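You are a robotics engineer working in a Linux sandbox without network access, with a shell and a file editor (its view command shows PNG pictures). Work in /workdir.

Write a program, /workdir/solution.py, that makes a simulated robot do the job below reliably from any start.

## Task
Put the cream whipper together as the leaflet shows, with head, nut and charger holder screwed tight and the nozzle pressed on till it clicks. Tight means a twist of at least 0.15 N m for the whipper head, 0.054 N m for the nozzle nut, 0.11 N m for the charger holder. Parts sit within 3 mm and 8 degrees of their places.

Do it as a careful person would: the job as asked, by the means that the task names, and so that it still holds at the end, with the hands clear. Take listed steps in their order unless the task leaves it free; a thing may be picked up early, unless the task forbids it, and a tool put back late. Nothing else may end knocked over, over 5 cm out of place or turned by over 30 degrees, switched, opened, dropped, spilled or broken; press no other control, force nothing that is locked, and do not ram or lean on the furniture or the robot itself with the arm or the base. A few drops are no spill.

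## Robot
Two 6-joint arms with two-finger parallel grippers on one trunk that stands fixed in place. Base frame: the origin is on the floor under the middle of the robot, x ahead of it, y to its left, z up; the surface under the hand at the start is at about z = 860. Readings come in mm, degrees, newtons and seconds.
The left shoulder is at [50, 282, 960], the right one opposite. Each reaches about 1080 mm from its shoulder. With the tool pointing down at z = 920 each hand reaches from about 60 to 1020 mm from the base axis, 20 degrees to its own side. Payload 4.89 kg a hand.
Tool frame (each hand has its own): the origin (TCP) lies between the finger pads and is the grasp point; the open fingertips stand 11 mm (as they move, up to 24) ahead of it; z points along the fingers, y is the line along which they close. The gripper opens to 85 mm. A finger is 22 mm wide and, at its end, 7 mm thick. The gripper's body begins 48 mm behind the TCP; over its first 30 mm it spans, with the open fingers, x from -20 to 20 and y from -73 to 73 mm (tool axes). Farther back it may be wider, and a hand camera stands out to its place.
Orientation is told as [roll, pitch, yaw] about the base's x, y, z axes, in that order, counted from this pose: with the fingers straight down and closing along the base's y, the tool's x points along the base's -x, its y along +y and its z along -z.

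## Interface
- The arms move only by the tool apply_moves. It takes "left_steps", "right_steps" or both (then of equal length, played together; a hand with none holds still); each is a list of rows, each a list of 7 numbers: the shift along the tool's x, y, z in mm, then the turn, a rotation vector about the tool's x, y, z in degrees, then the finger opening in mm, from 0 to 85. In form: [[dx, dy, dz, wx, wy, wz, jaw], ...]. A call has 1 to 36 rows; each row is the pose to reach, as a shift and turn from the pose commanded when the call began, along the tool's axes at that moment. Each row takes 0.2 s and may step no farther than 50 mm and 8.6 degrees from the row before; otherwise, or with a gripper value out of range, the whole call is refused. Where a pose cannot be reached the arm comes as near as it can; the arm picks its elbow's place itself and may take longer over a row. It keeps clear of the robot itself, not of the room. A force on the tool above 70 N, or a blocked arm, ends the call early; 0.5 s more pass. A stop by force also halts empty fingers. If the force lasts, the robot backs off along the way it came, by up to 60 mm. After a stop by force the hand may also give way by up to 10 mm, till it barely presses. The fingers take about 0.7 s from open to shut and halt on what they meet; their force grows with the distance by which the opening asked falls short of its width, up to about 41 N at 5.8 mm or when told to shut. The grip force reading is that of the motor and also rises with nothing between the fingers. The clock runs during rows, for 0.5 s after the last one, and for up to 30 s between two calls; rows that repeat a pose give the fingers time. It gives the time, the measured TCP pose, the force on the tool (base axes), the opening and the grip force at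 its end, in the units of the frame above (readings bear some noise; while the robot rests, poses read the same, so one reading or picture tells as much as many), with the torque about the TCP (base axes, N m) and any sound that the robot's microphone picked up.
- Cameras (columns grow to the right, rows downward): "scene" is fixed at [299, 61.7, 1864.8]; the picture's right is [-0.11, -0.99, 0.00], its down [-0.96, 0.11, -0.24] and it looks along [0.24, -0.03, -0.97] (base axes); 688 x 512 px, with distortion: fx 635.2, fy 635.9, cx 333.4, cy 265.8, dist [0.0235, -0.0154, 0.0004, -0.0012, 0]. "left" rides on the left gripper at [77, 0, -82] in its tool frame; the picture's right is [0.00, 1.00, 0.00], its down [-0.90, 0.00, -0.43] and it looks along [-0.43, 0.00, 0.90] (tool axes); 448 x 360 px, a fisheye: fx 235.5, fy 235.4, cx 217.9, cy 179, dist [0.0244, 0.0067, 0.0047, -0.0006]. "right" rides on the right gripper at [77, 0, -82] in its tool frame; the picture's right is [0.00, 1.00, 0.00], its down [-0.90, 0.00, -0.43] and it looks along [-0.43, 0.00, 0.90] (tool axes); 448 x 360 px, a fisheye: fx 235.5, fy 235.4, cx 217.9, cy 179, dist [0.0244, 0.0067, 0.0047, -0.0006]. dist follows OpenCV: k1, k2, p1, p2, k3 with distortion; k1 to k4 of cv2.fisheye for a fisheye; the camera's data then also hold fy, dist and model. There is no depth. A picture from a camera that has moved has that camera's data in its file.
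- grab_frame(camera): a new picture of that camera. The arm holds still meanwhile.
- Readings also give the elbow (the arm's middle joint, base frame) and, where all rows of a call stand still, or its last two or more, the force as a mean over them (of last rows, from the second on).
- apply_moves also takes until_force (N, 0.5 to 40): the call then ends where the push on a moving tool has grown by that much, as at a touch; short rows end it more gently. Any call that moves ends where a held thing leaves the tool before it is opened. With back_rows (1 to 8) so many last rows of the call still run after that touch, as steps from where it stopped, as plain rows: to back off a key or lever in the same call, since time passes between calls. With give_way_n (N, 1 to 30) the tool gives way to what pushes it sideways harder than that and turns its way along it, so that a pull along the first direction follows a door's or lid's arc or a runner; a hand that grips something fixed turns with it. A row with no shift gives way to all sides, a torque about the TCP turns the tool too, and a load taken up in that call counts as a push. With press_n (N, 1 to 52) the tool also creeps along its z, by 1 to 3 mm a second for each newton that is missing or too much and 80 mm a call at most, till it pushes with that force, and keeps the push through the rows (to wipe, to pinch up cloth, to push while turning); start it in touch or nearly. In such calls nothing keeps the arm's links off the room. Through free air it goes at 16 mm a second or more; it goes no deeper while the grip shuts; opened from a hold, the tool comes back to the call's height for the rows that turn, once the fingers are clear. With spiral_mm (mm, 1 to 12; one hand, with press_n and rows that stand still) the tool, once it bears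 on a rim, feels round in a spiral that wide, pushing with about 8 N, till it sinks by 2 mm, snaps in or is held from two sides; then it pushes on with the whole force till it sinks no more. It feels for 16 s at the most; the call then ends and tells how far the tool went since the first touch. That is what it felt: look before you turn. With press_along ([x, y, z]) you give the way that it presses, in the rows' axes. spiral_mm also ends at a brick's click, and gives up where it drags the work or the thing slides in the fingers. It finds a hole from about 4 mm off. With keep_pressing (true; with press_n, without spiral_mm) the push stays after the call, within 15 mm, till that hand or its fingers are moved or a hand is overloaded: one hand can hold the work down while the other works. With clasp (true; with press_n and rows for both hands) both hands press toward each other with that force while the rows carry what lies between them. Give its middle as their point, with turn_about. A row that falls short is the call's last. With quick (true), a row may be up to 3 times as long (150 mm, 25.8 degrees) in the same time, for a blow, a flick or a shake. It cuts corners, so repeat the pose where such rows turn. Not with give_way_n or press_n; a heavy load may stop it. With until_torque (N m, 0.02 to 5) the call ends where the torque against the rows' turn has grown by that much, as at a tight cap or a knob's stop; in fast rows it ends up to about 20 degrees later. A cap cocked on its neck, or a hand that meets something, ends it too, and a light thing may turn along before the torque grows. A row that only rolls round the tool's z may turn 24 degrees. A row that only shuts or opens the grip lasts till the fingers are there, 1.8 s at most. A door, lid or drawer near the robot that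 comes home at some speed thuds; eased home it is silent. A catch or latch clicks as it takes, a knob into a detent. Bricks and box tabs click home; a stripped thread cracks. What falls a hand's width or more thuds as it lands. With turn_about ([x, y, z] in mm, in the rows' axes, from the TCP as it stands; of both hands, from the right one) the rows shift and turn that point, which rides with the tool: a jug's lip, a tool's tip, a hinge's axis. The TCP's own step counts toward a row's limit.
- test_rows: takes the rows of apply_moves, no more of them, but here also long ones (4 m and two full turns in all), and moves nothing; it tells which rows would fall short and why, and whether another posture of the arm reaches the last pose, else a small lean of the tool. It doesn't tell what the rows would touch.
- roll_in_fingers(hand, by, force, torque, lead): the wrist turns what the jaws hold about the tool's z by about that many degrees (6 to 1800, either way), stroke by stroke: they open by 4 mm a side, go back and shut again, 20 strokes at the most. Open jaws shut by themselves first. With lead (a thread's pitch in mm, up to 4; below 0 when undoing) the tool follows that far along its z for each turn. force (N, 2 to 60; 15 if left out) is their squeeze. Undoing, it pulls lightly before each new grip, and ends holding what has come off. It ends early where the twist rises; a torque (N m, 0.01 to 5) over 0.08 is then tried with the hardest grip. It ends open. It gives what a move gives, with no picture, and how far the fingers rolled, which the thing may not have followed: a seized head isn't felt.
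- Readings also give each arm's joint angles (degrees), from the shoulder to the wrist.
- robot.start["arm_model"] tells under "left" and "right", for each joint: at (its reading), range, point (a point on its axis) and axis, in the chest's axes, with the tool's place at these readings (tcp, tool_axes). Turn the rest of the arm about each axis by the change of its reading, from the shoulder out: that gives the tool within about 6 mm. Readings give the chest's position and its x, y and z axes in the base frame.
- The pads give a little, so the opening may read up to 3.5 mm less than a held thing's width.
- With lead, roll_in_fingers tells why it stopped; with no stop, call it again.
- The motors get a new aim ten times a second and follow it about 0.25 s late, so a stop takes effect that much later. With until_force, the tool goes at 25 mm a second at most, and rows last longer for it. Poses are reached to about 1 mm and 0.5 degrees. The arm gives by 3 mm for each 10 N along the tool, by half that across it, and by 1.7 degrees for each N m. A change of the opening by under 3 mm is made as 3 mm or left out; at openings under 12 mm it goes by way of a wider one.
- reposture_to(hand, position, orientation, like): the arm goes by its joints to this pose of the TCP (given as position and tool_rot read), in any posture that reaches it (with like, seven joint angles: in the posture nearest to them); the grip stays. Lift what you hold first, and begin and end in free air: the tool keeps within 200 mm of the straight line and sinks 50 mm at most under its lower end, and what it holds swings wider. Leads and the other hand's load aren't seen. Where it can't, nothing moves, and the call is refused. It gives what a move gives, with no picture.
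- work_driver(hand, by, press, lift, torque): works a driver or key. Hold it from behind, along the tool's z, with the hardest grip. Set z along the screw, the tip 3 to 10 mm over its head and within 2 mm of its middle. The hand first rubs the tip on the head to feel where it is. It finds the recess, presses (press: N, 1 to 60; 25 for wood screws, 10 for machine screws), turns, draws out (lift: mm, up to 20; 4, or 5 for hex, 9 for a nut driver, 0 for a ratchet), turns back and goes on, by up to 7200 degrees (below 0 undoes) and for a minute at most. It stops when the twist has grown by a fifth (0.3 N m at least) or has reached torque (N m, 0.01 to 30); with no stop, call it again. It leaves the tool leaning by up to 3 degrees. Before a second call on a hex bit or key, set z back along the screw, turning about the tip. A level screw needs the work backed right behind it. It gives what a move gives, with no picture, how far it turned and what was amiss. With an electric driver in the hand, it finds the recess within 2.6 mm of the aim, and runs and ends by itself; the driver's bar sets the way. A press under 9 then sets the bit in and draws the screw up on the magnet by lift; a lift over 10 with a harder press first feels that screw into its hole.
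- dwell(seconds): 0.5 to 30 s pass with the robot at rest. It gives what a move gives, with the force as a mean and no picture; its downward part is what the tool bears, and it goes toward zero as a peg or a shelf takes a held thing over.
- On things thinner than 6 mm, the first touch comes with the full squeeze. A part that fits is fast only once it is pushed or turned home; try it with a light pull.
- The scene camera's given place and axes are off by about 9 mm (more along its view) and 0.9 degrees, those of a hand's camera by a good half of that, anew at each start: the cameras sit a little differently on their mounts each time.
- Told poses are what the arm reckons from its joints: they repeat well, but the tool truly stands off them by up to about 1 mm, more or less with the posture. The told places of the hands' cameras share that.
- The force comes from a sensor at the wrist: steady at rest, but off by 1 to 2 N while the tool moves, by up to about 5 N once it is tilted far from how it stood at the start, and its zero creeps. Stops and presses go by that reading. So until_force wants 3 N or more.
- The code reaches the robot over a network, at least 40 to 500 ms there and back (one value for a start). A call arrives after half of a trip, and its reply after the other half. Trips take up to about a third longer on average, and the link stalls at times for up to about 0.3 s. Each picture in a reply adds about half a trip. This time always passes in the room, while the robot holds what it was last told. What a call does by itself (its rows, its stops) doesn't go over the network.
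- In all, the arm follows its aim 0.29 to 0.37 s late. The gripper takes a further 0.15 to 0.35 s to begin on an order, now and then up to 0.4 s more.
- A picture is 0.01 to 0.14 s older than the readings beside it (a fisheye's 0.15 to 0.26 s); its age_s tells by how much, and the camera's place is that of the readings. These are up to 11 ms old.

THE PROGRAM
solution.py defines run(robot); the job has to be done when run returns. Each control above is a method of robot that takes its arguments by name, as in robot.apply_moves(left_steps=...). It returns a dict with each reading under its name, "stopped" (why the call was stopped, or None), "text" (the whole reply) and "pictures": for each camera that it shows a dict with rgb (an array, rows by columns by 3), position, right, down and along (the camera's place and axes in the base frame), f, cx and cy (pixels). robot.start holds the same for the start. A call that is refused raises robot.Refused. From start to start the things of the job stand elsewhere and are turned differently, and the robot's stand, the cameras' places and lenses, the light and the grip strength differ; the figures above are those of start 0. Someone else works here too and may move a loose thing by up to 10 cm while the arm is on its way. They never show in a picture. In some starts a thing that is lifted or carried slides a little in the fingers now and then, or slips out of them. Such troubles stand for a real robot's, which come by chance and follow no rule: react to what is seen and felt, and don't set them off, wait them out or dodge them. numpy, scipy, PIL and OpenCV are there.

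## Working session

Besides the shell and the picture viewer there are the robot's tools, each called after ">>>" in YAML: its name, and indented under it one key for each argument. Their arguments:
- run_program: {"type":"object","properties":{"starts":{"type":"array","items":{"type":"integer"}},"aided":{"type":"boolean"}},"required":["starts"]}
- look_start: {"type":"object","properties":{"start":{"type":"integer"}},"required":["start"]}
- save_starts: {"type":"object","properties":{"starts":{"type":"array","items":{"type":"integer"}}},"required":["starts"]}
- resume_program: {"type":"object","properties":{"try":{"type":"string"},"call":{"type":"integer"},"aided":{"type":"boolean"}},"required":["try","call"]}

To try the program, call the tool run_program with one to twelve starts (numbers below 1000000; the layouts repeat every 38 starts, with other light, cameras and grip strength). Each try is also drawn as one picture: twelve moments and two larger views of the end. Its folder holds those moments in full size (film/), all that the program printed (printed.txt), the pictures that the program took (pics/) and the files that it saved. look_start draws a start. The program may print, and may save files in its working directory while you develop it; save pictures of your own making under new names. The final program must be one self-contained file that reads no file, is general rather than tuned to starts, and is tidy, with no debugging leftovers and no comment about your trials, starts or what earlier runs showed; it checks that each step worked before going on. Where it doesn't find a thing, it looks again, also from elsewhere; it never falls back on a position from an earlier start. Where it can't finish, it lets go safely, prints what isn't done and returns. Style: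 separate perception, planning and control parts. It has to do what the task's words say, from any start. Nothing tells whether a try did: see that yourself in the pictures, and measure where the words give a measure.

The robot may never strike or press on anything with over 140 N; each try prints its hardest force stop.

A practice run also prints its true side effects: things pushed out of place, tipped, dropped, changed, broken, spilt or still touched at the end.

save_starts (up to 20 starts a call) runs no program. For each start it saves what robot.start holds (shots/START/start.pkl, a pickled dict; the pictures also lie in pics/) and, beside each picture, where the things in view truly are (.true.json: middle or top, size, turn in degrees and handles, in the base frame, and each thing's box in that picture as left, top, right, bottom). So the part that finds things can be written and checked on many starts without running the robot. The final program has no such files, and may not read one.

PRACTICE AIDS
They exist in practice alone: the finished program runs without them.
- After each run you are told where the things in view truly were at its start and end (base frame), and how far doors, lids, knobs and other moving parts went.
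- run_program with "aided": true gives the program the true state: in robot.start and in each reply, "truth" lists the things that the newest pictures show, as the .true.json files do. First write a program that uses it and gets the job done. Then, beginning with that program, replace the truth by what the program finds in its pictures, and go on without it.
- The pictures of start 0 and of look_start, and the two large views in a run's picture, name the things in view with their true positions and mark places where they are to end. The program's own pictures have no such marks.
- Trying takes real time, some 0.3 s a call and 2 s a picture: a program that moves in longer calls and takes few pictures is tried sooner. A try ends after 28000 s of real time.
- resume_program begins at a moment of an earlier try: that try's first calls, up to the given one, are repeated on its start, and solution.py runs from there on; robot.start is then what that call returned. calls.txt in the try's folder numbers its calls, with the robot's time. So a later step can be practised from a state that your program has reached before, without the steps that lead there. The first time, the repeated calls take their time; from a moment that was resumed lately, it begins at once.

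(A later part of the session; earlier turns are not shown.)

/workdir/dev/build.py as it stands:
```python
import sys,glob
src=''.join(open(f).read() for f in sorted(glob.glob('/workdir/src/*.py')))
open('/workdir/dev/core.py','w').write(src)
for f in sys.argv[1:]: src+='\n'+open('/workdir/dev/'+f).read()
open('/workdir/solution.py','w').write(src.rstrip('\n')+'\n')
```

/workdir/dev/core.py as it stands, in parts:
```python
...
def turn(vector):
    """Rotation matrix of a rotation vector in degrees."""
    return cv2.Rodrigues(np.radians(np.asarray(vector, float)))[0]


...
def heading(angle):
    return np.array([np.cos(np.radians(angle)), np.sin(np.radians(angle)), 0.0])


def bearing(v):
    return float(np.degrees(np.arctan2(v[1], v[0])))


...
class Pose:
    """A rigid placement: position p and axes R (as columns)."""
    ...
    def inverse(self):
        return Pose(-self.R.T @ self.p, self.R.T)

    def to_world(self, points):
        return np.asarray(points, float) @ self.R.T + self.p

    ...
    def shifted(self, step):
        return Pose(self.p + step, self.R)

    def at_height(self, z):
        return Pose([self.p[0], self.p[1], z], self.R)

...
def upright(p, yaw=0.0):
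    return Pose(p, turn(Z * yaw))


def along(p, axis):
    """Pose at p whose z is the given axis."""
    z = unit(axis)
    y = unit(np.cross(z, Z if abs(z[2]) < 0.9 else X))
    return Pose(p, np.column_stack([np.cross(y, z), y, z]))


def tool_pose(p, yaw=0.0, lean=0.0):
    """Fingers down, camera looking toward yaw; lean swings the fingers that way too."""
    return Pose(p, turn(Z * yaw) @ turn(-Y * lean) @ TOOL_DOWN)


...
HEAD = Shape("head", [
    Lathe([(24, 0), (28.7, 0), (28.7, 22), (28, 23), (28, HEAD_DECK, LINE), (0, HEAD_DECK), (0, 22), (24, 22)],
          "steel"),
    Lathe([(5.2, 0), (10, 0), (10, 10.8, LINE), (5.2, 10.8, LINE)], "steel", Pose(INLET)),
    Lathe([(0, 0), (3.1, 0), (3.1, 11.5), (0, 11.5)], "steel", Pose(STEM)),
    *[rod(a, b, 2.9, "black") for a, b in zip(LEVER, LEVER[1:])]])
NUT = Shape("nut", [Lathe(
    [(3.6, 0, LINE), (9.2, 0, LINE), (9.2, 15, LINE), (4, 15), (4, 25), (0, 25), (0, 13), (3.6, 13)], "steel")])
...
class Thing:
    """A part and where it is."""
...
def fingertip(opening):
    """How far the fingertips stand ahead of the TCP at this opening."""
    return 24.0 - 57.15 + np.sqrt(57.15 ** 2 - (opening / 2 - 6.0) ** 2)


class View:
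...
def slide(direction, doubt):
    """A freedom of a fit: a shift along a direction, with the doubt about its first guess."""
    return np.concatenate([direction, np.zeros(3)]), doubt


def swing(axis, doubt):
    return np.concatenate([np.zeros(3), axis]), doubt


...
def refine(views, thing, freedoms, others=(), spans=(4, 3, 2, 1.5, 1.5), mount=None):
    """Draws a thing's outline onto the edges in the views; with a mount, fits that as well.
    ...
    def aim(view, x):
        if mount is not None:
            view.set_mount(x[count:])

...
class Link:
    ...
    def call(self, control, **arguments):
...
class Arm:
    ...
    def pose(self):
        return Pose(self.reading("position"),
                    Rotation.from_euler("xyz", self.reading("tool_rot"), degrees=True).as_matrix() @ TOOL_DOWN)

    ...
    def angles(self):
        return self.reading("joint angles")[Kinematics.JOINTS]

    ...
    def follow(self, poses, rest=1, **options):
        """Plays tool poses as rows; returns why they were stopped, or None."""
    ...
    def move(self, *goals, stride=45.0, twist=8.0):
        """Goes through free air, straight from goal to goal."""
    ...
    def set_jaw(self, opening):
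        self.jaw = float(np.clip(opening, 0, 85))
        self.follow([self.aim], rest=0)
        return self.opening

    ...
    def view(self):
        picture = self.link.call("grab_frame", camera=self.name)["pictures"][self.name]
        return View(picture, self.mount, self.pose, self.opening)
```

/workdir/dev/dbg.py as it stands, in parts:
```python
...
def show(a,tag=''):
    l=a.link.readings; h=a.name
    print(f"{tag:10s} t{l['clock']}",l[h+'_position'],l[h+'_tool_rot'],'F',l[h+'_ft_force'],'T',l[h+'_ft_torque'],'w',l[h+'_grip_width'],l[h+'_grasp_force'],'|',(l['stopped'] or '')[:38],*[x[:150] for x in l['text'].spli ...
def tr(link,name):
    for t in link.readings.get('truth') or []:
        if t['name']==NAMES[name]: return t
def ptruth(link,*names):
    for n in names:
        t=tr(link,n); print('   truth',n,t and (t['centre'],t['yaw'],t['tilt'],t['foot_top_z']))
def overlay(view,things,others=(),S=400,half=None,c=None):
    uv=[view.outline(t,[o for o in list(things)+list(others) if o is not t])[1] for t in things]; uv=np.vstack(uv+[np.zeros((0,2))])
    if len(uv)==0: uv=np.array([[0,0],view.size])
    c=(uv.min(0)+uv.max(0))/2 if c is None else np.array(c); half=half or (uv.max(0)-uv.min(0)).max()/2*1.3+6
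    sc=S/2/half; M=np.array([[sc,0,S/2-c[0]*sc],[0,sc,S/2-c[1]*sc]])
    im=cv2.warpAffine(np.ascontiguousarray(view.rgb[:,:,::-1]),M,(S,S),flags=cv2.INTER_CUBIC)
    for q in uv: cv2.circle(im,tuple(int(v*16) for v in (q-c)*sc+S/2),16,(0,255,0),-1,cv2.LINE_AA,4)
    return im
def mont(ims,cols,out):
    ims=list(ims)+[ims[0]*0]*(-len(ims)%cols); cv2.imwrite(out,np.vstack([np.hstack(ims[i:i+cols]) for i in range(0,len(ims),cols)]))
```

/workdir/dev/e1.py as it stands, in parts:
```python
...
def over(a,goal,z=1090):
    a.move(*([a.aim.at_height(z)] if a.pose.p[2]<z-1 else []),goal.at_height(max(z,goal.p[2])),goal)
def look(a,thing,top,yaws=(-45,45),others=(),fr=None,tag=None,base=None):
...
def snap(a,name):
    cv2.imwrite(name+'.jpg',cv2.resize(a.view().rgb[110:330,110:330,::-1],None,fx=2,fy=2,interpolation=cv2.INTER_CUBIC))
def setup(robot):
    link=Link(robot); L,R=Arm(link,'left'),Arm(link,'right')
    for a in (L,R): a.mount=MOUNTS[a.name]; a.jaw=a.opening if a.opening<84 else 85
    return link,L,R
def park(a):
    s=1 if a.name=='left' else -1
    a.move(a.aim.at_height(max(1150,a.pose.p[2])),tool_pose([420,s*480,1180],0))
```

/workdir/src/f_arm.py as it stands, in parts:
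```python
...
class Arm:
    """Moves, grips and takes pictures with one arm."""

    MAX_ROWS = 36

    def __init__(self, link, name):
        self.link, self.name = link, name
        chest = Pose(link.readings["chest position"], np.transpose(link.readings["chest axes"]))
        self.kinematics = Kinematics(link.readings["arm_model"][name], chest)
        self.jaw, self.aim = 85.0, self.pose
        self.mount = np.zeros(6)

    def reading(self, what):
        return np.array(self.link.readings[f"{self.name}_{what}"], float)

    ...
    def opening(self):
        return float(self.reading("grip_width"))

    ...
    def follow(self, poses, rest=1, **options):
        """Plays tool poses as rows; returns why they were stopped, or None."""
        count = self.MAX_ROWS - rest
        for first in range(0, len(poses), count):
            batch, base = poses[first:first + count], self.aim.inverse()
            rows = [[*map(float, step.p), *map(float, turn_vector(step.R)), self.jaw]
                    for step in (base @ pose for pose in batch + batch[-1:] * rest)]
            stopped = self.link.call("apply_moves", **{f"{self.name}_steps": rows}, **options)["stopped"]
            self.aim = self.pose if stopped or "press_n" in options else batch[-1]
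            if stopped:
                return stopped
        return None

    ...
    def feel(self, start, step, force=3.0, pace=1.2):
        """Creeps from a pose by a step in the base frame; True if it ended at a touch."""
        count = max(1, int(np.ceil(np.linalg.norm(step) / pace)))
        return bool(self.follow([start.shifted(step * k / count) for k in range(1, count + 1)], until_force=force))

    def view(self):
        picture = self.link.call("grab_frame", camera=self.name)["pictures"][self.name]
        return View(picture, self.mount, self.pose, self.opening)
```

View /workdir/dev/a.jpg

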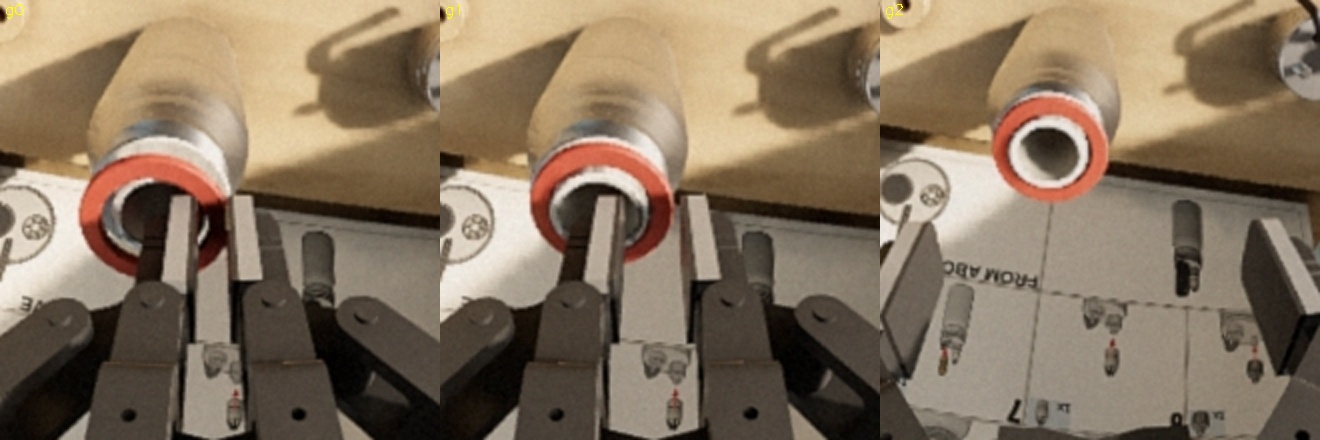

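>>> resume_program:
  try: "runs/012_start0"
  call: 139
  aided: true

```text
start 0: the program ran to its end; ended at 304 s after 37 calls; force stops 0; side effects: cw head is still touched; picture: runs/013_start0/film.png
truly, at the start (base frame, mm): whipper bottle middle [648.0, -42.0, 939.0], turned -42.0 degrees; measuring tube middle [496.0, -57.0, 898.0], turned -6.0 degrees; head gasket middle [586.0, 216.0, 892.0], turned -101.0 degrees; gas charger middle [545.0, -138.0, 904.0], turned -82.0 degrees; whipper head middle [635.0, 119.0, 894.0], turned 113.0 degrees; nozzle nut middle [454.0, -238.0, 881.0], turned 27.0 degrees; piping nozzle middle [469.0, -198.0, 880.0], turned 129.0 degrees; charger holder middle [636.0, -244.0, 886.0], turned -3.0 degrees; walnut middle [716.0, -358.0, 879.0], turned 132.0 degrees; walnut middle [712.0, -397.0, 880.0], turned 86.0 degrees; dairy board middle [594.0, -9.0, 875.0], turned -101.0 degrees; walnut middle [707.0, -436.0, 880.0], turned 101.0 degrees; walnut middle [767.0, -363.0, 880.0], turned 111.0 degrees
truly, at the end (base frame, mm): whipper bottle middle [649.0, -42.0, 940.0], turned -46.0 degrees; gas charger middle [545.0, -138.0, 904.0], turned -82.0 degrees; whipper head middle [657.0, -41.0, 1021.0], turned -90.0 degrees; nozzle nut middle [452.0, -235.0, 881.0], turned 118.0 degrees; piping nozzle middle [467.0, -199.0, 880.0], turned -138.0 degrees; charger holder middle [641.0, -244.0, 886.0], turned 1.0 degrees; dairy board middle [594.0, -9.0, 875.0], turned -101.0 degrees; leaflet middle [834.0, -70.0, 993.0], turned -101.0 degrees; juice glass middle [835.0, 205.0, 903.0], turned 79.0 degrees; walnut middle [716.0, -358.0, 879.0], turned 132.0 degrees; walnut middle [767.0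, -363.0, 880.0], turned 111.0 degrees; walnut middle [712.0, -397.0, 880.0], turned 86.0 degrees; walnut middle [802.0, -369.0, 879.0], turned 104.0 degrees; orange half middle [949.0, 188.0, 892.0], turned 79.0 degrees; walnut middle [747.0, -404.0, 879.0], turned 122.0 degrees; nut tray middle [757.0, -401.0, 875.0], turned 79.0 degrees
50.3 [649.0, -41.7, 1029.0] [0.1, 0.4, -179.9] F [1.9, -1.1, 13.8] T [0.18, 0.05, 0.0] w 58.0 40.7 | 
foot 1001.9 -152.1
   truth head ([658.0, -42.0, 1024.0], -90.0, 0, [1002.0, 1046.0])
-179.9
regrip     t262.3 [648.6, -42.0, 1029.0] [0.3, 0.1, 0.2] F [-0.4, -1.0, -0.3] T [0.09, -0.05, -0.03] w 58.0 41.1 | 
turn0      t263.9 [648.7, -41.8, 1028.6] [0.3, -0.2, -29.9] F [-1.4, -0.1, 14.3] T [0.17, -0.12, -0.01] w 58.0 41.1 | 
foot 1001.5 -2.0
turn1      t265.5 [648.8, -41.3, 1028.3] [0.3, -0.2, -59.8] F [1.9, -0.5, 14.6] T [0.16, -0.07, 0.0] w 58.0 40.3 | 
foot 1001.2 -32.0
turn2      t267.0 [649.1, -41.2, 1028.0] [0.3, 0.0, -89.7] F [1.6, -0.4, 14.2] T [-0.01, -0.07, 0.01] w 58.0 40.7 | 
foot 1000.9 -61.9
turn3      t268.6 [649.5, -41.2, 1027.8] [0.3, 0.0, -119.7] F [2.5, -0.8, 13.6] T [0.12, -0.07, 0.0] w 58.0 40.7 | 
foot 1000.7 -92.0
turn4      t270.2 [649.8, -41.5, 1027.6] [0.2, 0.1, -149.6] F [2.3, -1.0, 16.1] T [0.16, -0.03, 0.01] w 58.0 40.4 | 
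foot 1000.5 -121.9
turn5      t271.7 [649.7, -42.0, 1027.2] [0.1, 0.1, -179.8] F [2.1, -0.7, 14.4] T [-0.14, 0.04, 0.0] w 58.0 40.3 | 
foot 1000.1 -152.1
   truth head ([641.0, -42.0, 1023.0], 90.0, 0, [1001.0, 1045.0])
-179.8
regrip     t282.9 [648.4, -42.0, 1027.2] [0.0, 0.2, 0.1] F [-0.3, -0.5, 0.3] T [0.07, -0.03, -0.04] w 58.0 40.7 | 
turn0      t284.4 [648.4, -41.7, 1026.8] [0.1, -0.2, -29.7] F [-0.6, 0.7, 15.2] T [0.1, 0.13, 0.01] w 58.0 40.9 | 
foot 999.7 -1.9
turn1      t286.0 [648.4, -41.8, 1026.8] [0.2, -0.1, -59.5] F [-0.4, 1.6, 15.3] T [-0.09, 0.25, 0.01] w 58.0 40.0 | 
foot 999.7 -31.7
turn2      t287.6 [648.5, -41.7, 1026.6] [0.2, 0.1, -89.8] F [1.5, 1.8, 13.1] T [0.1, 0.08, -0.02] w 58.0 40.6 | 
foot 999.5 -62.0
turn3      t289.1 [648.7, -41.8, 1026.3] [0.2, 0.2, -119.5] F [2.2, 1.2, 15.5] T [0.18, 0.17, -0.01] w 58.0 40.4 | 
foot 999.2 -91.6
turn4      t290.7 [649.2, -41.9, 1026.1] [0.1, 0.2, -149.6] F [3.0, -0.6, 14.3] T [0.09, 0.05, 0.01] w 58.0 40.8 | 
foot 999.0 -121.8
turn5      t292.3 [649.4, -42.3, 1025.9] [0.0, 0.2, -179.5] F [1.8, -0.4, 14.6] T [0.07, -0.06, 0.02] w 58.0 40.6 | 
foot 998.8 -151.7
   truth head ([657.0, -42.0, 1021.0], -90.0, 0, [999.0, 1043.0])
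-179.5
regrip     t303.6 [647.7, -41.5, 1025.8] [0.0, -0.2, 0.3] F [-0.2, -1.3, -0.4] T [-0.02, 0.01, -0.04] w 58.0 40.7 | 
   truth head ([657.0, -41.0, 1021.0], -90.0, 0, [999.0, 1043.0])
   truth bottle ([649.0, -42.0, 940.0], -46.0, 0, [872.0, 1007.0])
   truth gasket ([649.0, -42.0, 1011.0], -112.0, 0, [1009.0, 1013.0])
```

```bash
cd /workdir && tail -2 runs/013_start0/calls.txt; head -30 runs/013_start0/printed.txt | cut -c1-150
cat > dev/x.py <<'E'
def run(robot):
    link,L,R=setup(robot); L.jaw=0.
    rel=Pose(Z*27.1)
    for stroke in range(4):
        for i in range(11):
            a=L.aim
            if L.angles[5]<-135: break
            L.follow([a@Pose(R=turn(Z*7.5*k)) for k in range(1,5)],press_n=20,until_torque=.25); show(L,f'turn{i} {(L.pose@rel).p[2]:.1f}')
            if link.readings['stopped']: break
        if link.readings['stopped']: break
        L.set_jaw(85); a=L.aim
        g=tool_pose([648.03,-41.59,a.p[2]],bearing(-a.R[:,0])+180)
        L.move(a.shifted(Z*45),g.shifted(Z*45),g); L.set_jaw(0); show(L,'regrip')
    link.call('dwell',seconds=1); show(L,'dwell')
    L.view(); ptruth(link,'head','bottle','gasket')
E
python3 dev/build.py dbg.py e1.py x.py
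```

```text
175 303.6 s apply_moves
176 303.8 s grab_frame
above      t232.2 [648.9, -41.2, 1039.2] [-0.1, 0.3, 120.1] F [0.1, -0.6, -1.0] T [0.09, 0.03, 0.0] w 58.0 40.4 | 
True
touch      t234.6 [648.9, -41.4, 1034.3] [-0.1, 0.3, 120.1] F [0.2, -0.1, 0.3] T [-0.01, 0.05, 0.0] w 58.0 40.5 | stopped in row 9 (left hand): the fo
foot [ 649.16  -41.54 1007.2 ]
turn0      t236.2 [649.4, -41.1, 1031.4] [-0.2, 0.2, 90.3] F [0.9, -0.5, 13.5] T [0.11, 0.2, 0.0] w 58.0 40.4 | 
foot 1004.3 118.0
turn1      t237.7 [648.9, -41.0, 1031.2] [-0.4, 0.1, 60.2] F [1.8, -0.9, 14.1] T [0.19, 0.13, 0.01] w 58.0 40.3 | 
foot 1004.1 87.9
turn2      t239.3 [649.4, -41.6, 1030.9] [-0.1, -0.1, 30.2] F [1.3, -1.2, 13.3] T [0.22, 0.19, -0.01] w 58.0 40.4 | 
foot 1003.8 57.9
turn3      t240.9 [649.5, -41.8, 1030.6] [0.0, -0.2, 0.3] F [1.7, -1.1, 13.4] T [0.18, -0.01, 0.0] w 58.0 40.8 | 
foot 1003.5 28.1
turn4      t242.4 [649.6, -41.7, 1030.1] [0.0, -0.5, -30.0] F [2.5, -1.2, 13.3] T [0.15, -0.06, 0.0] w 58.0 41.1 | 
foot 1003.0 -2.2
turn5      t244.0 [649.5, -41.6, 1029.8] [0.1, -0.6, -59.9] F [2.7, -0.8, 13.4] T [0.08, -0.04, 0.01] w 58.0 40.7 | 
foot 1002.7 -32.2
turn6      t245.6 [648.9, -41.5, 1029.8] [0.3, -0.5, -89.8] F [2.2, -0.6, 14.3] T [0.18, 0.17, 0.01] w 58.0 40.5 | 
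foot 1002.7 -62.2
turn7      t247.2 [648.9, -41.5, 1029.5] [0.3, -0.3, -119.9] F [1.6, -0.8, 13.5] T [0.14, 0.07, 0.0] w 58.0 40.6 | 
foot 1002.4 -92.2
turn8      t248.8 [648.9, -41.5, 1029.3] [0.2, 0.0, -149.8] F [1.3, -1.2, 13.6] T [0.23, 0.17, 0.01] w 58.0 40.9 | 
foot 1002.2 -122.1
turn9      t250.3 [649.0, -41.7, 1029.0] [0.1, 0.4, -179.9] F [1.9, -1.1, 13.8] T [0.18, 0.05, 0.0] w 58.0 40.7 | 
foot 1001.9 -152.1
   truth head ([658.0, -42.0, 1024.0], -90.0, 0, [1002.0, 1046.0])
-179.9
regrip     t262.3 [648.6, -42.0, 1029.0] [0.3, 0.1, 0.2] F [-0.4, -1.0, -0.3] T [0.09, -0.05, -0.03] w 58.0 41.1 | 
turn0      t263.9 [648.7, -41.8, 1028.6] [0.3, -0.2, -29.9] F [-1.4, -0.1, 14.3] T [0.17, -0.12, -0.01] w 58.0 41.1 | 
foot 1001.5 -2.0
turn1      t265.5 [648.8, -41.3, 1028.3] [0.3, -0.2, -59.8] F [1.9, -0.5, 14.6] T [0.16, -0.07, 0.0] w 58.0 40.3 | 
```

>>> resume_program:
  try: "runs/013_start0"
  call: 176
  aided: true

```text
start 0: the program crashed; ended at 323 s after 8 calls; force stops 0; side effects: none; picture: runs/014_start0/film.png
truly, at the start (base frame, mm): whipper bottle middle [648.0, -42.0, 939.0], turned -42.0 degrees; measuring tube middle [496.0, -57.0, 898.0], turned -6.0 degrees; head gasket middle [586.0, 216.0, 892.0], turned -101.0 degrees; gas charger middle [545.0, -138.0, 904.0], turned -82.0 degrees; whipper head middle [635.0, 119.0, 894.0], turned 113.0 degrees; nozzle nut middle [454.0, -238.0, 881.0], turned 27.0 degrees; piping nozzle middle [469.0, -198.0, 880.0], turned 129.0 degrees; charger holder middle [636.0, -244.0, 886.0], turned -3.0 degrees; walnut middle [716.0, -358.0, 879.0], turned 132.0 degrees; walnut middle [712.0, -397.0, 880.0], turned 86.0 degrees; dairy board middle [594.0, -9.0, 875.0], turned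 -101.0 degrees; walnut middle [707.0, -436.0, 880.0], turned 101.0 degrees; walnut middle [767.0, -363.0, 880.0], turned 111.0 degrees
truly, at the end (base frame, mm): whipper bottle middle [649.0, -42.0, 939.0], turned -46.0 degrees; gas charger middle [545.0, -138.0, 904.0], turned -82.0 degrees; whipper head middle [641.0, -42.0, 1020.0], turned 91.0 degrees; nozzle nut middle [452.0, -235.0, 881.0], turned 118.0 degrees; piping nozzle middle [467.0, -199.0, 880.0], turned -138.0 degrees; charger holder middle [641.0, -244.0, 886.0], turned 1.0 degrees; dairy board middle [594.0, -9.0, 875.0], turned -101.0 degrees; leaflet middle [834.0, -70.0, 993.0], turned -101.0 degrees; juice glass middle [835.0, 205.0, 903.0], turned 79.0 degrees; walnut middle [716.0, -358.0, 879.0], turned 132.0 degrees; walnut middle [767.0, -363.0, 880.0], turned 111.0 degrees; walnut middle [712.0, -397.0, 880.0], turned 86.0 degrees; walnut middle [802.0, -369.0, 879.0], turned 104.0 degrees; orange half middle [949.0, 188.0, 892.0], turned 79.0 degrees; walnut middle [747.0, -404.0, 879.0], turned 122.0 degrees; nut tray middle [757.0, -401.0, 875.0], turned 79.0 degrees
turn0 998.3 t305.6 [647.8, -41.6, 1025.4] [0.2, -0.6, -29.4] F [-2.9, 1.0, 19.8] T [0.14, -0.01, 0.0] w 58.0 40.6 | 
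turn1 997.7 t307.4 [648.3, -41.3, 1024.8] [0.3, -0.3, -59.5] F [-2.6, 1.8, 20.7] T [0.12, -0.02, 0.03] w 58.0 41.0 | 
turn2 997.3 t309.4 [648.7, -41.1, 1024.4] [0.5, -0.2, -89.4] F [0.4, 0.4, 18.1] T [0.06, -0.01, -0.02] w 58.0 41.1 | 
turn3 997.1 t311.2 [649.5, -41.2, 1024.2] [0.5, 0.2, -119.6] F [0.7, 0.3, 19.6] T [0.03, 0.0, -0.04] w 58.0 40.0 | 
turn4 996.9 t313.0 [649.5, -41.5, 1024.0] [0.5, 0.5, -149.6] F [3.6, -1.0, 17.9] T [0.11, 0.02, 0.02] w 58.0 40.6 | 
turn5 996.5 t314.7 [649.5, -42.2, 1023.6] [0.3, 0.9, -179.3] F [3.4, -3.8, 19.2] T [-0.02, -0.05, 0.01] w 58.0 40.8 | 
Traceback (most recent call last):
  File "solution.py", line 606, in run
    L.move(a.shifted(Z*45),g.shifted(Z*45),g); L.set_jaw(0); show(L,'regrip')
    ~~~~~~^^^^^^^^^^^^^^^^^^^^^^^^^^^^^^^^^^^
  File "solution.py", line 527, in move
    raise Setback(f"the {self.name} arm was held up: {stopped}")
<run_path>.Setback: the left arm was held up: None
```

```bash
cd /workdir && tail -9 runs/014_start0/calls.txt; ls runs/014_start0 runs/014_start0/film
```

```text
176 303.8 s grab_frame
177 305.6 s apply_moves
178 307.4 s apply_moves
179 309.4 s apply_moves
180 311.2 s apply_moves
181 313.0 s apply_moves
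182 314.7 s apply_moves
183 316.5 s apply_moves
184 322.5 s apply_moves
runs/014_start0:
calls.txt
film
film.png
pics
printed.txt
solution.py

runs/014_start0/film:
00_226s.png
01_239s.png
02_239s.png
03_253s.png
04_267s.png
05_267s.png
06_283s.png
07_283s.png
08_300s.png
09_317s.png
10_317s.png
11_323s.png
```

View /workdir/runs/014_start0/film.png

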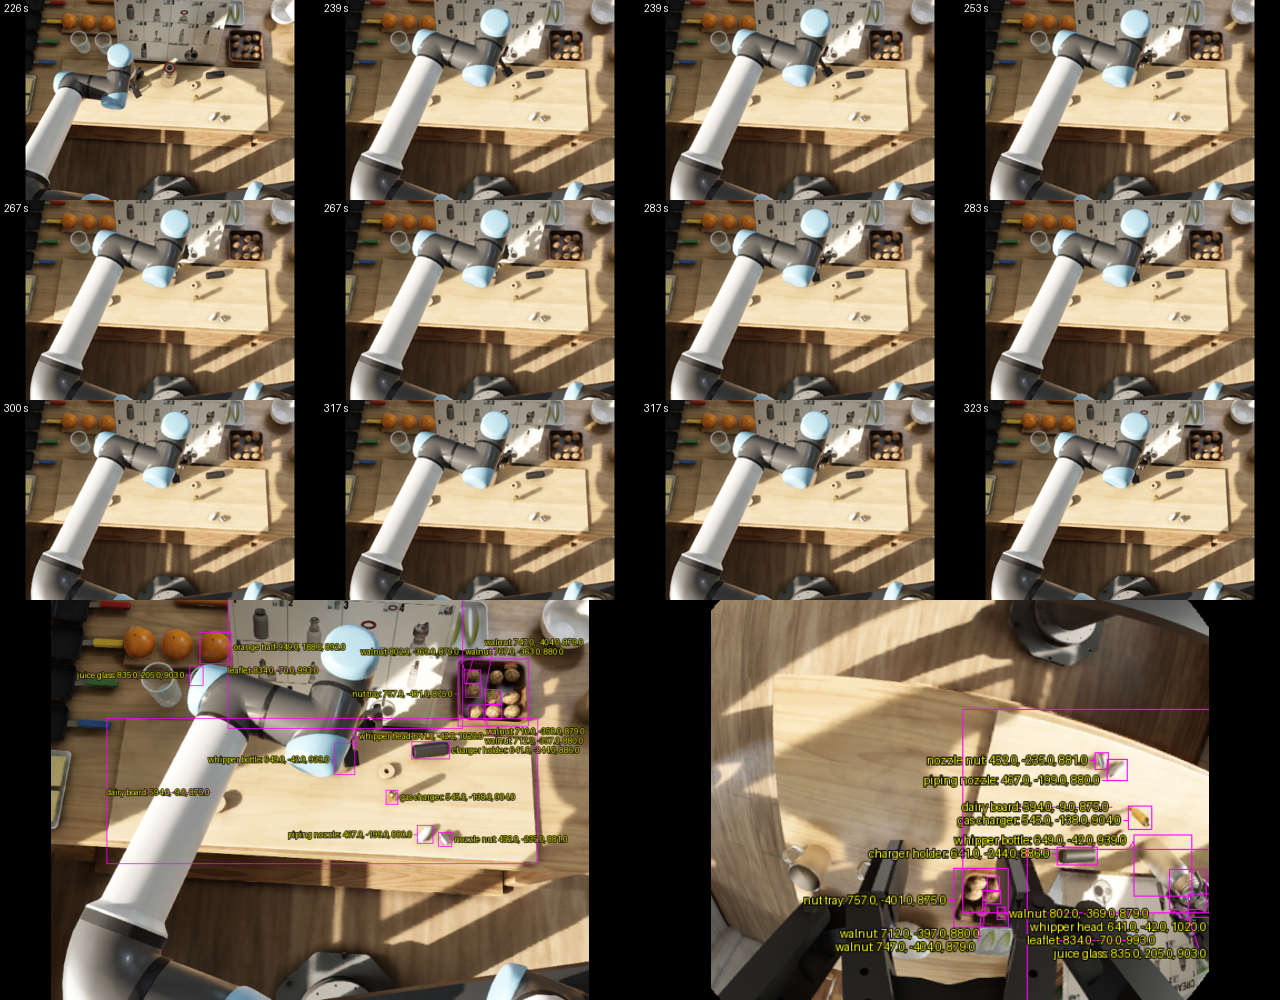

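```bash
cd /workdir && cat > dev/x.py <<'E'
def run(robot):
    link,L,R=setup(robot); L.jaw=85.
    oc=link.call
    def call(c,**k):
        r=oc(c,**k)
        if c=='apply_moves' and len(k['left_steps'])>6: print(np.array(k['left_steps'])[-4:]); show(L,'call'); print(L.angles)
        return r
    link.call=call
    a=L.aim
    g=tool_pose([648.03,-41.59,a.p[2]],bearing(-a.R[:,0])+180)
    try: L.move(a.shifted(Z*45),g.shifted(Z*45),g)
    except Setback as e: print(e); L.aim=L.pose; L.move(g)
    L.set_jaw(0); show(L,'regrip')
    rel=Pose(Z*27.1)
    for stroke in range(3):
        for i in range(11):
            a=L.aim
            if L.angles[5]<-135: break
            L.follow([a@Pose(R=turn(Z*7.5*k)) for k in range(1,5)],press_n=20,until_torque=.25); show(L,f'turn{i} {(L.pose@rel).p[2]:.1f}')
            if link.readings['stopped']: break
        if link.readings['stopped']: break
        L.set_jaw(85); a=L.aim
        g=tool_pose([648.03,-41.59,a.p[2]],bearing(-a.R[:,0])+175)
        L.move(a.shifted(Z*45),g.shifted(Z*45),g); L.set_jaw(0); show(L,'regrip')
    link.call('dwell',seconds=1); show(L,'dwell')
    L.view(); ptruth(link,'head','bottle','gasket')
E
python3 dev/build.py dbg.py e1.py x.py
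```

```text
(no output)
```

>>> resume_program:
  try: "runs/014_start0"
  call: 183
  aided: true

```text
start 0: the program ran to its end; ended at 333 s after 8 calls; force stops 0; side effects: cw head is still touched; picture: runs/015_start0/film.png
truly, at the start (base frame, mm): whipper bottle middle [648.0, -42.0, 939.0], turned -42.0 degrees; measuring tube middle [496.0, -57.0, 898.0], turned -6.0 degrees; head gasket middle [586.0, 216.0, 892.0], turned -101.0 degrees; gas charger middle [545.0, -138.0, 904.0], turned -82.0 degrees; whipper head middle [635.0, 119.0, 894.0], turned 113.0 degrees; nozzle nut middle [454.0, -238.0, 881.0], turned 27.0 degrees; piping nozzle middle [469.0, -198.0, 880.0], turned 129.0 degrees; charger holder middle [636.0, -244.0, 886.0], turned -3.0 degrees; walnut middle [716.0, -358.0, 879.0], turned 132.0 degrees; walnut middle [712.0, -397.0, 880.0], turned 86.0 degrees; dairy board middle [594.0, -9.0, 875.0], turned -101.0 degrees; walnut middle [707.0, -436.0, 880.0], turned 101.0 degrees; walnut middle [767.0, -363.0, 880.0], turned 111.0 degrees
truly, at the end (base frame, mm): whipper bottle middle [649.0, -42.0, 939.0], turned -57.0 degrees; gas charger middle [545.0, -138.0, 904.0], turned -82.0 degrees; whipper head middle [648.0, -34.0, 1019.0], turned 5.0 degrees; nozzle nut middle [452.0, -235.0, 881.0], turned 118.0 degrees; piping nozzle middle [467.0, -199.0, 880.0], turned -138.0 degrees; charger holder middle [641.0, -244.0, 886.0], turned 1.0 degrees; dairy board middle [594.0, -9.0, 875.0], turned -101.0 degrees; leaflet middle [834.0, -70.0, 993.0], turned -101.0 degrees; juice glass middle [835.0, 205.0, 903.0], turned 79.0 degrees; walnut middle [716.0, -358.0, 879.0], turned 132.0 degrees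; walnut middle [767.0, -363.0, 880.0], turned 111.0 degrees; walnut middle [712.0, -397.0, 880.0], turned 86.0 degrees; walnut middle [802.0, -369.0, 879.0], turned 104.0 degrees; orange half middle [949.0, 188.0, 892.0], turned 79.0 degrees; walnut middle [747.0, -404.0, 879.0], turned 122.0 degrees; nut tray middle [757.0, -401.0, 875.0], turned 79.0 degrees
[[  -0.96   -0.37  -45.02    1.18    0.35 -172.17   85.  ]
 [  -1.03   -0.39  -45.02   -1.26   -0.47  179.99   85.  ]
 [  -1.66   -0.63   -0.03   -1.26   -0.47  179.99   85.  ]
 [  -1.66   -0.63   -0.03   -1.26   -0.47  179.99   85.  ]]
call       t322.5 [645.8, -41.2, 1013.5] [0.2, 0.6, 0.4] F [-0.2, -0.4, -0.1] T [0.04, -0.01, 0.0] w 85.1 0.0 | 
[27.8 35.6 61.6 96.6 89.9 28.2]
the left arm was held up: None
regrip     t325.9 [647.9, -41.6, 1022.9] [0.2, 0.1, 0.9] F [0.0, -0.9, -0.5] T [0.05, 0.0, -0.03] w 58.0 40.9 | 
turn0 995.3 t327.7 [648.0, -41.7, 1022.4] [0.2, -0.3, -29.0] F [-2.7, -1.5, 20.3] T [0.17, 0.01, 0.01] w 58.0 40.0 | 
turn1 995.0 t329.4 [648.3, -41.4, 1022.1] [0.2, -0.3, -59.3] F [-2.2, -0.1, 19.9] T [0.05, 0.05, 0.01] w 58.0 40.8 | 
turn2 993.0 t331.2 [649.0, -42.0, 1020.1] [0.2, -0.3, -87.7] F [0.3, -0.7, 0.5] T [0.02, 0.01, -0.07] w 58.0 40.8 | stopped in row 5 (left hand): the torq
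dwell      t332.9 [649.0, -42.0, 1020.1] [0.2, -0.3, -87.6] F [-0.4, -1.0, 0.0] T [0.02, -0.05, -0.03] w 58.0 40.0 | 
   truth head ([648.0, -34.0, 1019.0], 5.0, 0, [997.0, 1041.0])
   truth bottle ([649.0, -42.0, 939.0], -57.0, 0, [872.0, 1007.0])
   truth gasket None
```

```bash
cd /workdir && tail -9 runs/015_start0/calls.txt; cat > dev/x.py <<'E'
def run(robot):
    link,L,R=setup(robot); L.jaw=0.
    for i in range(16):
        a=L.aim
        L.follow([a@Pose(R=turn(Z*3))],rest=2,press_n=20 if i<11 else 40); show(L,f'turn{i}')
        if i in (5,10,15): L.view(); ptruth(link,'head','bottle')
    link.call('dwell',seconds=1); show(L,'dwell')
    L.follow([L.aim]); show(L,'still')
    L.set_jaw(85); show(L,'open')
    link.call('dwell',seconds=1); show(L,'dwell')
    L.follow([L.aim.shifted(Z*10)]); show(L,'up10')
    L.view(); ptruth(link,'head','bottle','gasket')
E
python3 dev/build.py dbg.py e1.py x.py
```

```text
183 316.5 s apply_moves
184 322.5 s apply_moves
185 323.7 s apply_moves
186 325.9 s apply_moves
187 327.7 s apply_moves
188 329.4 s apply_moves
189 331.2 s apply_moves
190 332.9 s dwell
191 333.0 s grab_frame
```

>>> resume_program:
  try: "runs/015_start0"
  call: 188
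  aided: true

```text
start 0: the program ran to its end; ended at 361 s after 25 calls; force stops 0; side effects: cw head is still touched; picture: runs/016_start0/film.png
truly, at the start (base frame, mm): whipper bottle middle [648.0, -42.0, 939.0], turned -42.0 degrees; measuring tube middle [496.0, -57.0, 898.0], turned -6.0 degrees; head gasket middle [586.0, 216.0, 892.0], turned -101.0 degrees; gas charger middle [545.0, -138.0, 904.0], turned -82.0 degrees; whipper head middle [635.0, 119.0, 894.0], turned 113.0 degrees; nozzle nut middle [454.0, -238.0, 881.0], turned 27.0 degrees; piping nozzle middle [469.0, -198.0, 880.0], turned 129.0 degrees; charger holder middle [636.0, -244.0, 886.0], turned -3.0 degrees; walnut middle [716.0, -358.0, 879.0], turned 132.0 degrees; walnut middle [712.0, -397.0, 880.0], turned 86.0 degrees; dairy board middle [594.0, -9.0, 875.0], turned -101.0 degrees; walnut middle [707.0, -436.0, 880.0], turned 101.0 degrees; walnut middle [767.0, -363.0, 880.0], turned 111.0 degrees
truly, at the end (base frame, mm): whipper bottle middle [649.0, -43.0, 939.0], turned -61.0 degrees; gas charger middle [545.0, -138.0, 904.0], turned -82.0 degrees; whipper head middle [650.0, -35.0, 1019.0], turned -1.0 degrees; nozzle nut middle [452.0, -235.0, 881.0], turned 118.0 degrees; piping nozzle middle [467.0, -199.0, 880.0], turned -138.0 degrees; charger holder middle [641.0, -244.0, 886.0], turned 1.0 degrees; dairy board middle [594.0, -9.0, 875.0], turned -101.0 degrees; leaflet middle [834.0, -70.0, 993.0], turned -101.0 degrees; juice glass middle [835.0, 205.0, 903.0], turned 79.0 degrees; walnut middle [716.0, -358.0, 879.0], turned 132.0 degrees; walnut middle [767.0, -363.0, 880.0], turned 111.0 degrees; walnut middle [712.0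, -397.0, 880.0], turned 86.0 degrees; walnut middle [802.0, -369.0, 879.0], turned 104.0 degrees; orange half middle [949.0, 188.0, 892.0], turned 79.0 degrees; walnut middle [747.0, -404.0, 879.0], turned 122.0 degrees; nut tray middle [757.0, -401.0, 875.0], turned 79.0 degrees
[649.0, -41.9, 1021.9] [0.2, 0.1, -73.7] F [-2.3, 0.5, 20.4] T [0.08, 0.06, 0.16] w 58.0 40.5 | 
turn5      t337.6 [648.9, -41.4, 1020.8] [0.2, -0.3, -76.6] F [0.5, -0.1, 18.0] T [0.14, 0.04, 0.24] w 58.0 40.6 | 
   truth head ([647.0, -34.0, 1019.0], 15.0, 0, [997.0, 1041.0])
   truth bottle ([649.0, -42.0, 939.0], -48.0, 0, [872.0, 1007.0])
turn6      t339.3 [649.1, -41.5, 1019.5] [0.2, -0.2, -79.7] F [0.5, 0.2, 18.2] T [0.0, 0.06, 0.18] w 58.0 39.8 | 
turn7      t340.7 [649.0, -41.6, 1018.2] [0.2, -0.2, -82.9] F [0.5, -0.2, 17.8] T [0.11, -0.02, 0.13] w 57.5 39.8 | 
turn8      t342.1 [649.1, -41.8, 1017.0] [0.2, 0.1, -85.9] F [0.2, -0.1, 17.7] T [0.08, 0.0, 0.08] w 57.3 38.3 | 
turn9      t343.4 [649.1, -41.7, 1016.2] [0.1, -0.1, -88.6] F [0.1, 0.3, 19.8] T [0.0, 0.04, 0.33] w 56.8 36.8 | 
turn10     t344.8 [649.1, -42.0, 1016.0] [0.1, -0.3, -91.7] F [0.7, -0.6, 19.9] T [0.06, 0.09, 0.27] w 56.8 36.7 | 
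   truth head ([648.0, -34.0, 1019.0], 9.0, 0, [997.0, 1041.0])
   truth bottle ([649.0, -42.0, 939.0], -52.0, 0, [872.0, 1007.0])
turn11     t346.3 [649.2, -41.8, 1010.7] [0.4, -0.3, -94.9] F [0.1, -0.8, 30.0] T [-0.01, 0.22, 0.13] w 57.3 36.5 | 
turn12     t347.7 [649.8, -41.8, 1003.0] [0.6, -0.1, -97.8] F [-1.1, 1.1, 28.6] T [0.05, 0.03, 0.19] w 57.3 37.1 | 
turn13     t349.7 [649.6, -42.0, 999.3] [0.4, -0.3, -100.7] F [-1.7, -0.4, 39.2] T [0.04, 0.37, 0.33] w 55.9 40.1 | 
turn14     t351.1 [649.7, -42.0, 999.2] [0.4, -0.3, -103.2] F [-1.9, -0.3, 39.2] T [0.06, 0.32, 0.66] w 55.9 40.6 | 
turn15     t352.4 [649.7, -42.1, 999.2] [0.5, -0.3, -106.2] F [0.3, -1.0, 40.8] T [0.04, 0.31, 0.57] w 55.9 40.9 | 
   truth head ([649.0, -35.0, 1019.0], -1.0, 0, [997.0, 1041.0])
   truth bottle ([649.0, -43.0, 939.0], -60.0, 0, [872.0, 1007.0])
dwell      t354.2 [649.7, -42.1, 999.2] [0.5, -0.3, -106.9] F [0.4, -0.6, 40.7] T [0.02, 0.33, 0.22] w 55.9 40.3 | 
still      t355.4 [649.7, -42.1, 999.2] [0.5, -0.3, -107.1] F [0.4, -0.5, 41.0] T [0.02, 0.32, 0.13] w 55.9 41.1 | 
open       t357.6 [650.1, -42.2, 999.3] [0.3, -0.3, -107.2] F [-0.3, -0.5, -0.2] T [0.07, -0.03, -0.03] w 85.1 0.1 | 
dwell      t359.2 [650.1, -42.2, 999.3] [0.3, -0.3, -107.2] F [-0.3, -0.6, 0.2] T [0.08, -0.03, -0.02] w 85.1 0.1 | 
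up10       t360.4 [648.3, -41.2, 990.0] [-0.3, 0.0, -107.2] F [0.0, -1.3, 5.0] T [0.1, 0.09, -0.02] w 85.1 0.1 | 
   truth head ([650.0, -35.0, 1019.0], -1.0, 0, [997.0, 1041.0])
   truth bottle ([649.0, -43.0, 939.0], -61.0, 0, [872.0, 1007.0])
   truth gasket None
```

```bash
cd /workdir
python3 - <<'E'
import re
p='/workdir/src/f_arm.py'; s=open(p).read()
s=s.replace('''            self.aim = self.pose if stopped or "press_n" in options else batch[-1]
            if stopped:
                return stopped
''','''            self.aim = self.pose if stopped else batch[-1]
            if stopped:
                return stopped
''')
s=s.replace('''    def view(self):''','''    def press(self, poses, force, **options):
        """Plays rows while pushing along the tool, then takes the push off again."""
        stopped = self.follow(poses, press_n=force, **options)
        self.pushed, self.twist = self.reading("ft_force")[2], self.reading("ft_torque")[2]
        self.depth = self.pose.p[2]
        if not stopped:
            self.aim = self.aim.at_height(self.depth - self.GIVE * self.pushed)
        return stopped

    def ease(self):
        self.follow([self.aim.at_height(self.pose.p[2])])

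    def view(self):''')
s=s.replace("    MAX_ROWS = 36\n","    MAX_ROWS = 36\n    GIVE = 0.48\n")
open(p,'w').write(s)
E
cat >> dev/e1.py <<'E'
def lying(shape,c,az,z0=872):
    return Thing(shape,along(np.array([c[0],c[1],z0+shape.radius])-heading(az)*shape.height/2,heading(az)))
def look_lying(a,shape,c,yaws=(-45,45)):
    vs=[]; b=bearing(np.array([*c[:2],0])-a.kinematics.points[0])
    for i,y in enumerate(yaws):
        g=tool_pose([*c[:2],872+2*shape.radius+40],b+y)
        over(a,g) if i==0 else a.move(g)
        vs.append(a.view())
    c=tr(a.link,shape.name)['centre']
    fr=[slide(X,5),slide(Y,5),slide(Z,.5),swing(Z,10)]
    fits=[refine(vs,lying(shape,c,az),fr,spans=(4,3,2)) for az in range(0,360,20)]
    fits.sort(key=lambda f:-f[1].mean()); t,s,_=refine(vs,fits[0][0],fr)
    print('lying',shape.name,t.middle,'az',round(bearing(t.pose.axis),1),s,[(round(bearing(f[0].pose.axis)),round(f[1].mean(),2)) for f in fits[:5]],c)
    mont([overlay(v,[t]) for v in vs],len(vs),f'{shape.name}_lying.jpg'); keep(a,vs,shape.name+'_lying')
    return t
def keep(a,vs,name):
    pickle.dump([dict(rgb=v.rgb,told=(v.told.p,v.told.R),tool=(v.tool.p,v.tool.R),opening=v.opening,focal=v.focal,centre=v.centre,dist=v.dist,arm=a.name) for v in vs],open(name+'.pkl','wb'))
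def erect(a,t,spot,yaw,s0,low=1.2):
    w=2*t.shape.radius; s=t.pose.axis; a.set_jaw(w+12)
    g=tool_pose([0,0,0],bearing(-s),30); tipc=fingertip(w)
    c2=g.to_world([-11,0,tipc]); c1=g.to_world([11,0,tipc])
    p=t.pose.p+s*(s0-c2@s); p[2]=872+max(low,t.shape.radius-9)-c1[2]; g=g.shifted(p)
    a.move(a.aim.at_height(1000),g.at_height(1000),g.shifted(-g.axis*25),g); snap(a,'pk0'); a.set_jaw(0); show(a,'picked'); snap(a,'pk1')
    rel=a.pose.inverse()@t.pose
    a.move(g.shifted(Z*100))
    h=tool_pose([0,0,0],yaw,-60); h=h.shifted(np.array([*spot,872+3])-(h@rel).p); print('axis',(h@rel).axis)
    a.move(h.shifted(Z*100),h.shifted(Z*15),h); show(a,'above'); snap(a,'pk2'); ptruth(a.link,t.shape.name)
    print(a.feel(h,-Z*7)); show(a,'down'); st=a.pose@rel; print(st.p)
    a.set_jaw(w+14); snap(a,'pk3'); ptruth(a.link,t.shape.name)
    a.move(a.aim.shifted(-a.aim.axis*40+Z*10),a.aim.shifted(-a.aim.axis*40+Z*100))
    return Thing(t.shape,upright([*st.p[:2],872]))
E
cat > dev/x.py <<'E'
def run(robot):
    link,L,R=setup(robot); L.jaw=0.
    L.set_jaw(85); L.follow([L.aim.shifted(Z*45)]); show(L,'up'); L.aim=L.pose; park(L)
    t=look_lying(R,NUT,[452,-235])
    t=erect(R,t,[500,-60],-120,1.5)
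    R.set_jaw(40)
    t=look(R,t,897)
    h=look(R,Thing(HEAD,upright([649,-42,997],5)),1041,fr=[slide(X,5),slide(Y,5),slide(Z,1),swing(Z,8)],yaws=(-60,0,60))
    ptruth(link,'head','bottle','nut')
E
python3 dev/build.py dbg.py e1.py x.py
```

```text
(no output)
```

>>> resume_program:
  try: "runs/015_start0"
  call: 190
  aided: true

```text
start 0: the program ran to its end; ended at 391 s after 31 calls; force stops 0; side effects: none; picture: runs/017_start0/film.png
truly, at the start (base frame, mm): whipper bottle middle [648.0, -42.0, 939.0], turned -42.0 degrees; measuring tube middle [496.0, -57.0, 898.0], turned -6.0 degrees; head gasket middle [586.0, 216.0, 892.0], turned -101.0 degrees; gas charger middle [545.0, -138.0, 904.0], turned -82.0 degrees; whipper head middle [635.0, 119.0, 894.0], turned 113.0 degrees; nozzle nut middle [454.0, -238.0, 881.0], turned 27.0 degrees; piping nozzle middle [469.0, -198.0, 880.0], turned 129.0 degrees; charger holder middle [636.0, -244.0, 886.0], turned -3.0 degrees; walnut middle [716.0, -358.0, 879.0], turned 132.0 degrees; walnut middle [712.0, -397.0, 880.0], turned 86.0 degrees; dairy board middle [594.0, -9.0, 875.0], turned -101.0 degrees; walnut middle [707.0, -436.0, 880.0], turned 101.0 degrees; walnut middle [767.0, -363.0, 880.0], turned 111.0 degrees
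truly, at the end (base frame, mm): whipper bottle middle [649.0, -42.0, 939.0], turned -57.0 degrees; gas charger middle [545.0, -138.0, 904.0], turned -82.0 degrees; whipper head middle [648.0, -34.0, 1019.0], turned 5.0 degrees; nozzle nut middle [501.0, -60.0, 884.0], turned -143.0 degrees; piping nozzle middle [467.0, -199.0, 880.0], turned -138.0 degrees; charger holder middle [641.0, -244.0, 886.0], turned 1.0 degrees; dairy board middle [594.0, -9.0, 875.0], turned -101.0 degrees; leaflet middle [834.0, -70.0, 993.0], turned -101.0 degrees; juice glass middle [835.0, 205.0, 903.0], turned 79.0 degrees; walnut middle [716.0, -358.0, 879.0], turned 132.0 degrees; raclette cheese slice middle [635.0, 581.0, 868.0]; walnut middle [767.0, -363.0, 880.0], turned 111.0 degrees; walnut middle [712.0, -397.0, 880.0], turned 86.0 degrees; cheese plate middle [673.0, 573.0, 864.0], turned 79.0 degrees; orange half middle [949.0, 188.0, 892.0], turned 79.0 degrees; nut tray middle [757.0, -401.0, 875.0], turned 79.0 degrees
up         t335.4 [648.9, -41.9, 1064.8] [0.2, -0.3, -87.6] F [0.1, -1.1, -0.3] T [0.14, 0.03, -0.01] w 85.1 0.1 | 
lying nut [ 451.94 -234.59  881.67] az 27.9 [0.59 0.59] [(26, np.float64(0.54)), (36, np.float64(0.38)), (-158, np.float64(0.33)), (161, np.float64(0.31)), (-2, np.float64(0.28))] [452.0, -235.0, 881.0]
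picked     t358.1 [461.3, -229.7, 899.4] [-0.2, -30.2, -151.8] F [-1.8, 0.4, 0.4] T [-0.04, -0.2, 0.12] w 17.7 40.9 | 
axis [ 0.   -0.01  1.  ]
above      t364.1 [491.3, -75.8, 897.4] [0.3, 59.9, -119.8] F [0.7, 1.3, -0.4] T [0.02, 0.0, -0.06] w 17.7 40.4 | 
   truth nut ([501.0, -60.0, 887.0], -143.0, 0, [875.0, 900.0])
True
down       t366.0 [491.5, -75.7, 894.7] [0.3, 59.9, -119.9] F [0.6, 1.8, 0.1] T [0.01, -0.05, -0.13] w 17.7 39.8 | stopped in row 6 (right hand): the for
[500.4  -60.32 871.67]
   truth nut ([501.0, -60.0, 884.0], -143.0, 0, [872.0, 897.0])
look nut [500.91 -60.   871.93] 0.0 [0.57 0.46]
look head [648.54 -42.35 997.19] 4.9 [0.51 0.46 0.58]
   truth head ([648.0, -34.0, 1019.0], 5.0, 0, [997.0, 1041.0])
   truth bottle ([649.0, -42.0, 939.0], -57.0, 0, [872.0, 1007.0])
   truth nut ([501.0, -60.0, 884.0], -143.0, 0, [872.0, 897.0])
```

```bash
cd /workdir/runs/017_start0 && tail -2 calls.txt && python3 - <<'E'
import cv2,numpy as np
r=lambda n:cv2.imread(n+'.jpg')
f=lambda im,h=400:cv2.resize(im,(int(im.shape[1]*h/im.shape[0]),h))
a=np.hstack([r('nut_lying'),r('nut')]); b=np.hstack([f(r('pk%d'%i)) for i in range(4)]); c=np.hstack([r('head'),np.zeros((400,400,3),np.uint8)])
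cv2.imwrite('/workdir/dev/a.jpg',np.vstack([a,b,c]))
E
```

```text
220 390.7 s apply_moves
221 390.8 s grab_frame
```

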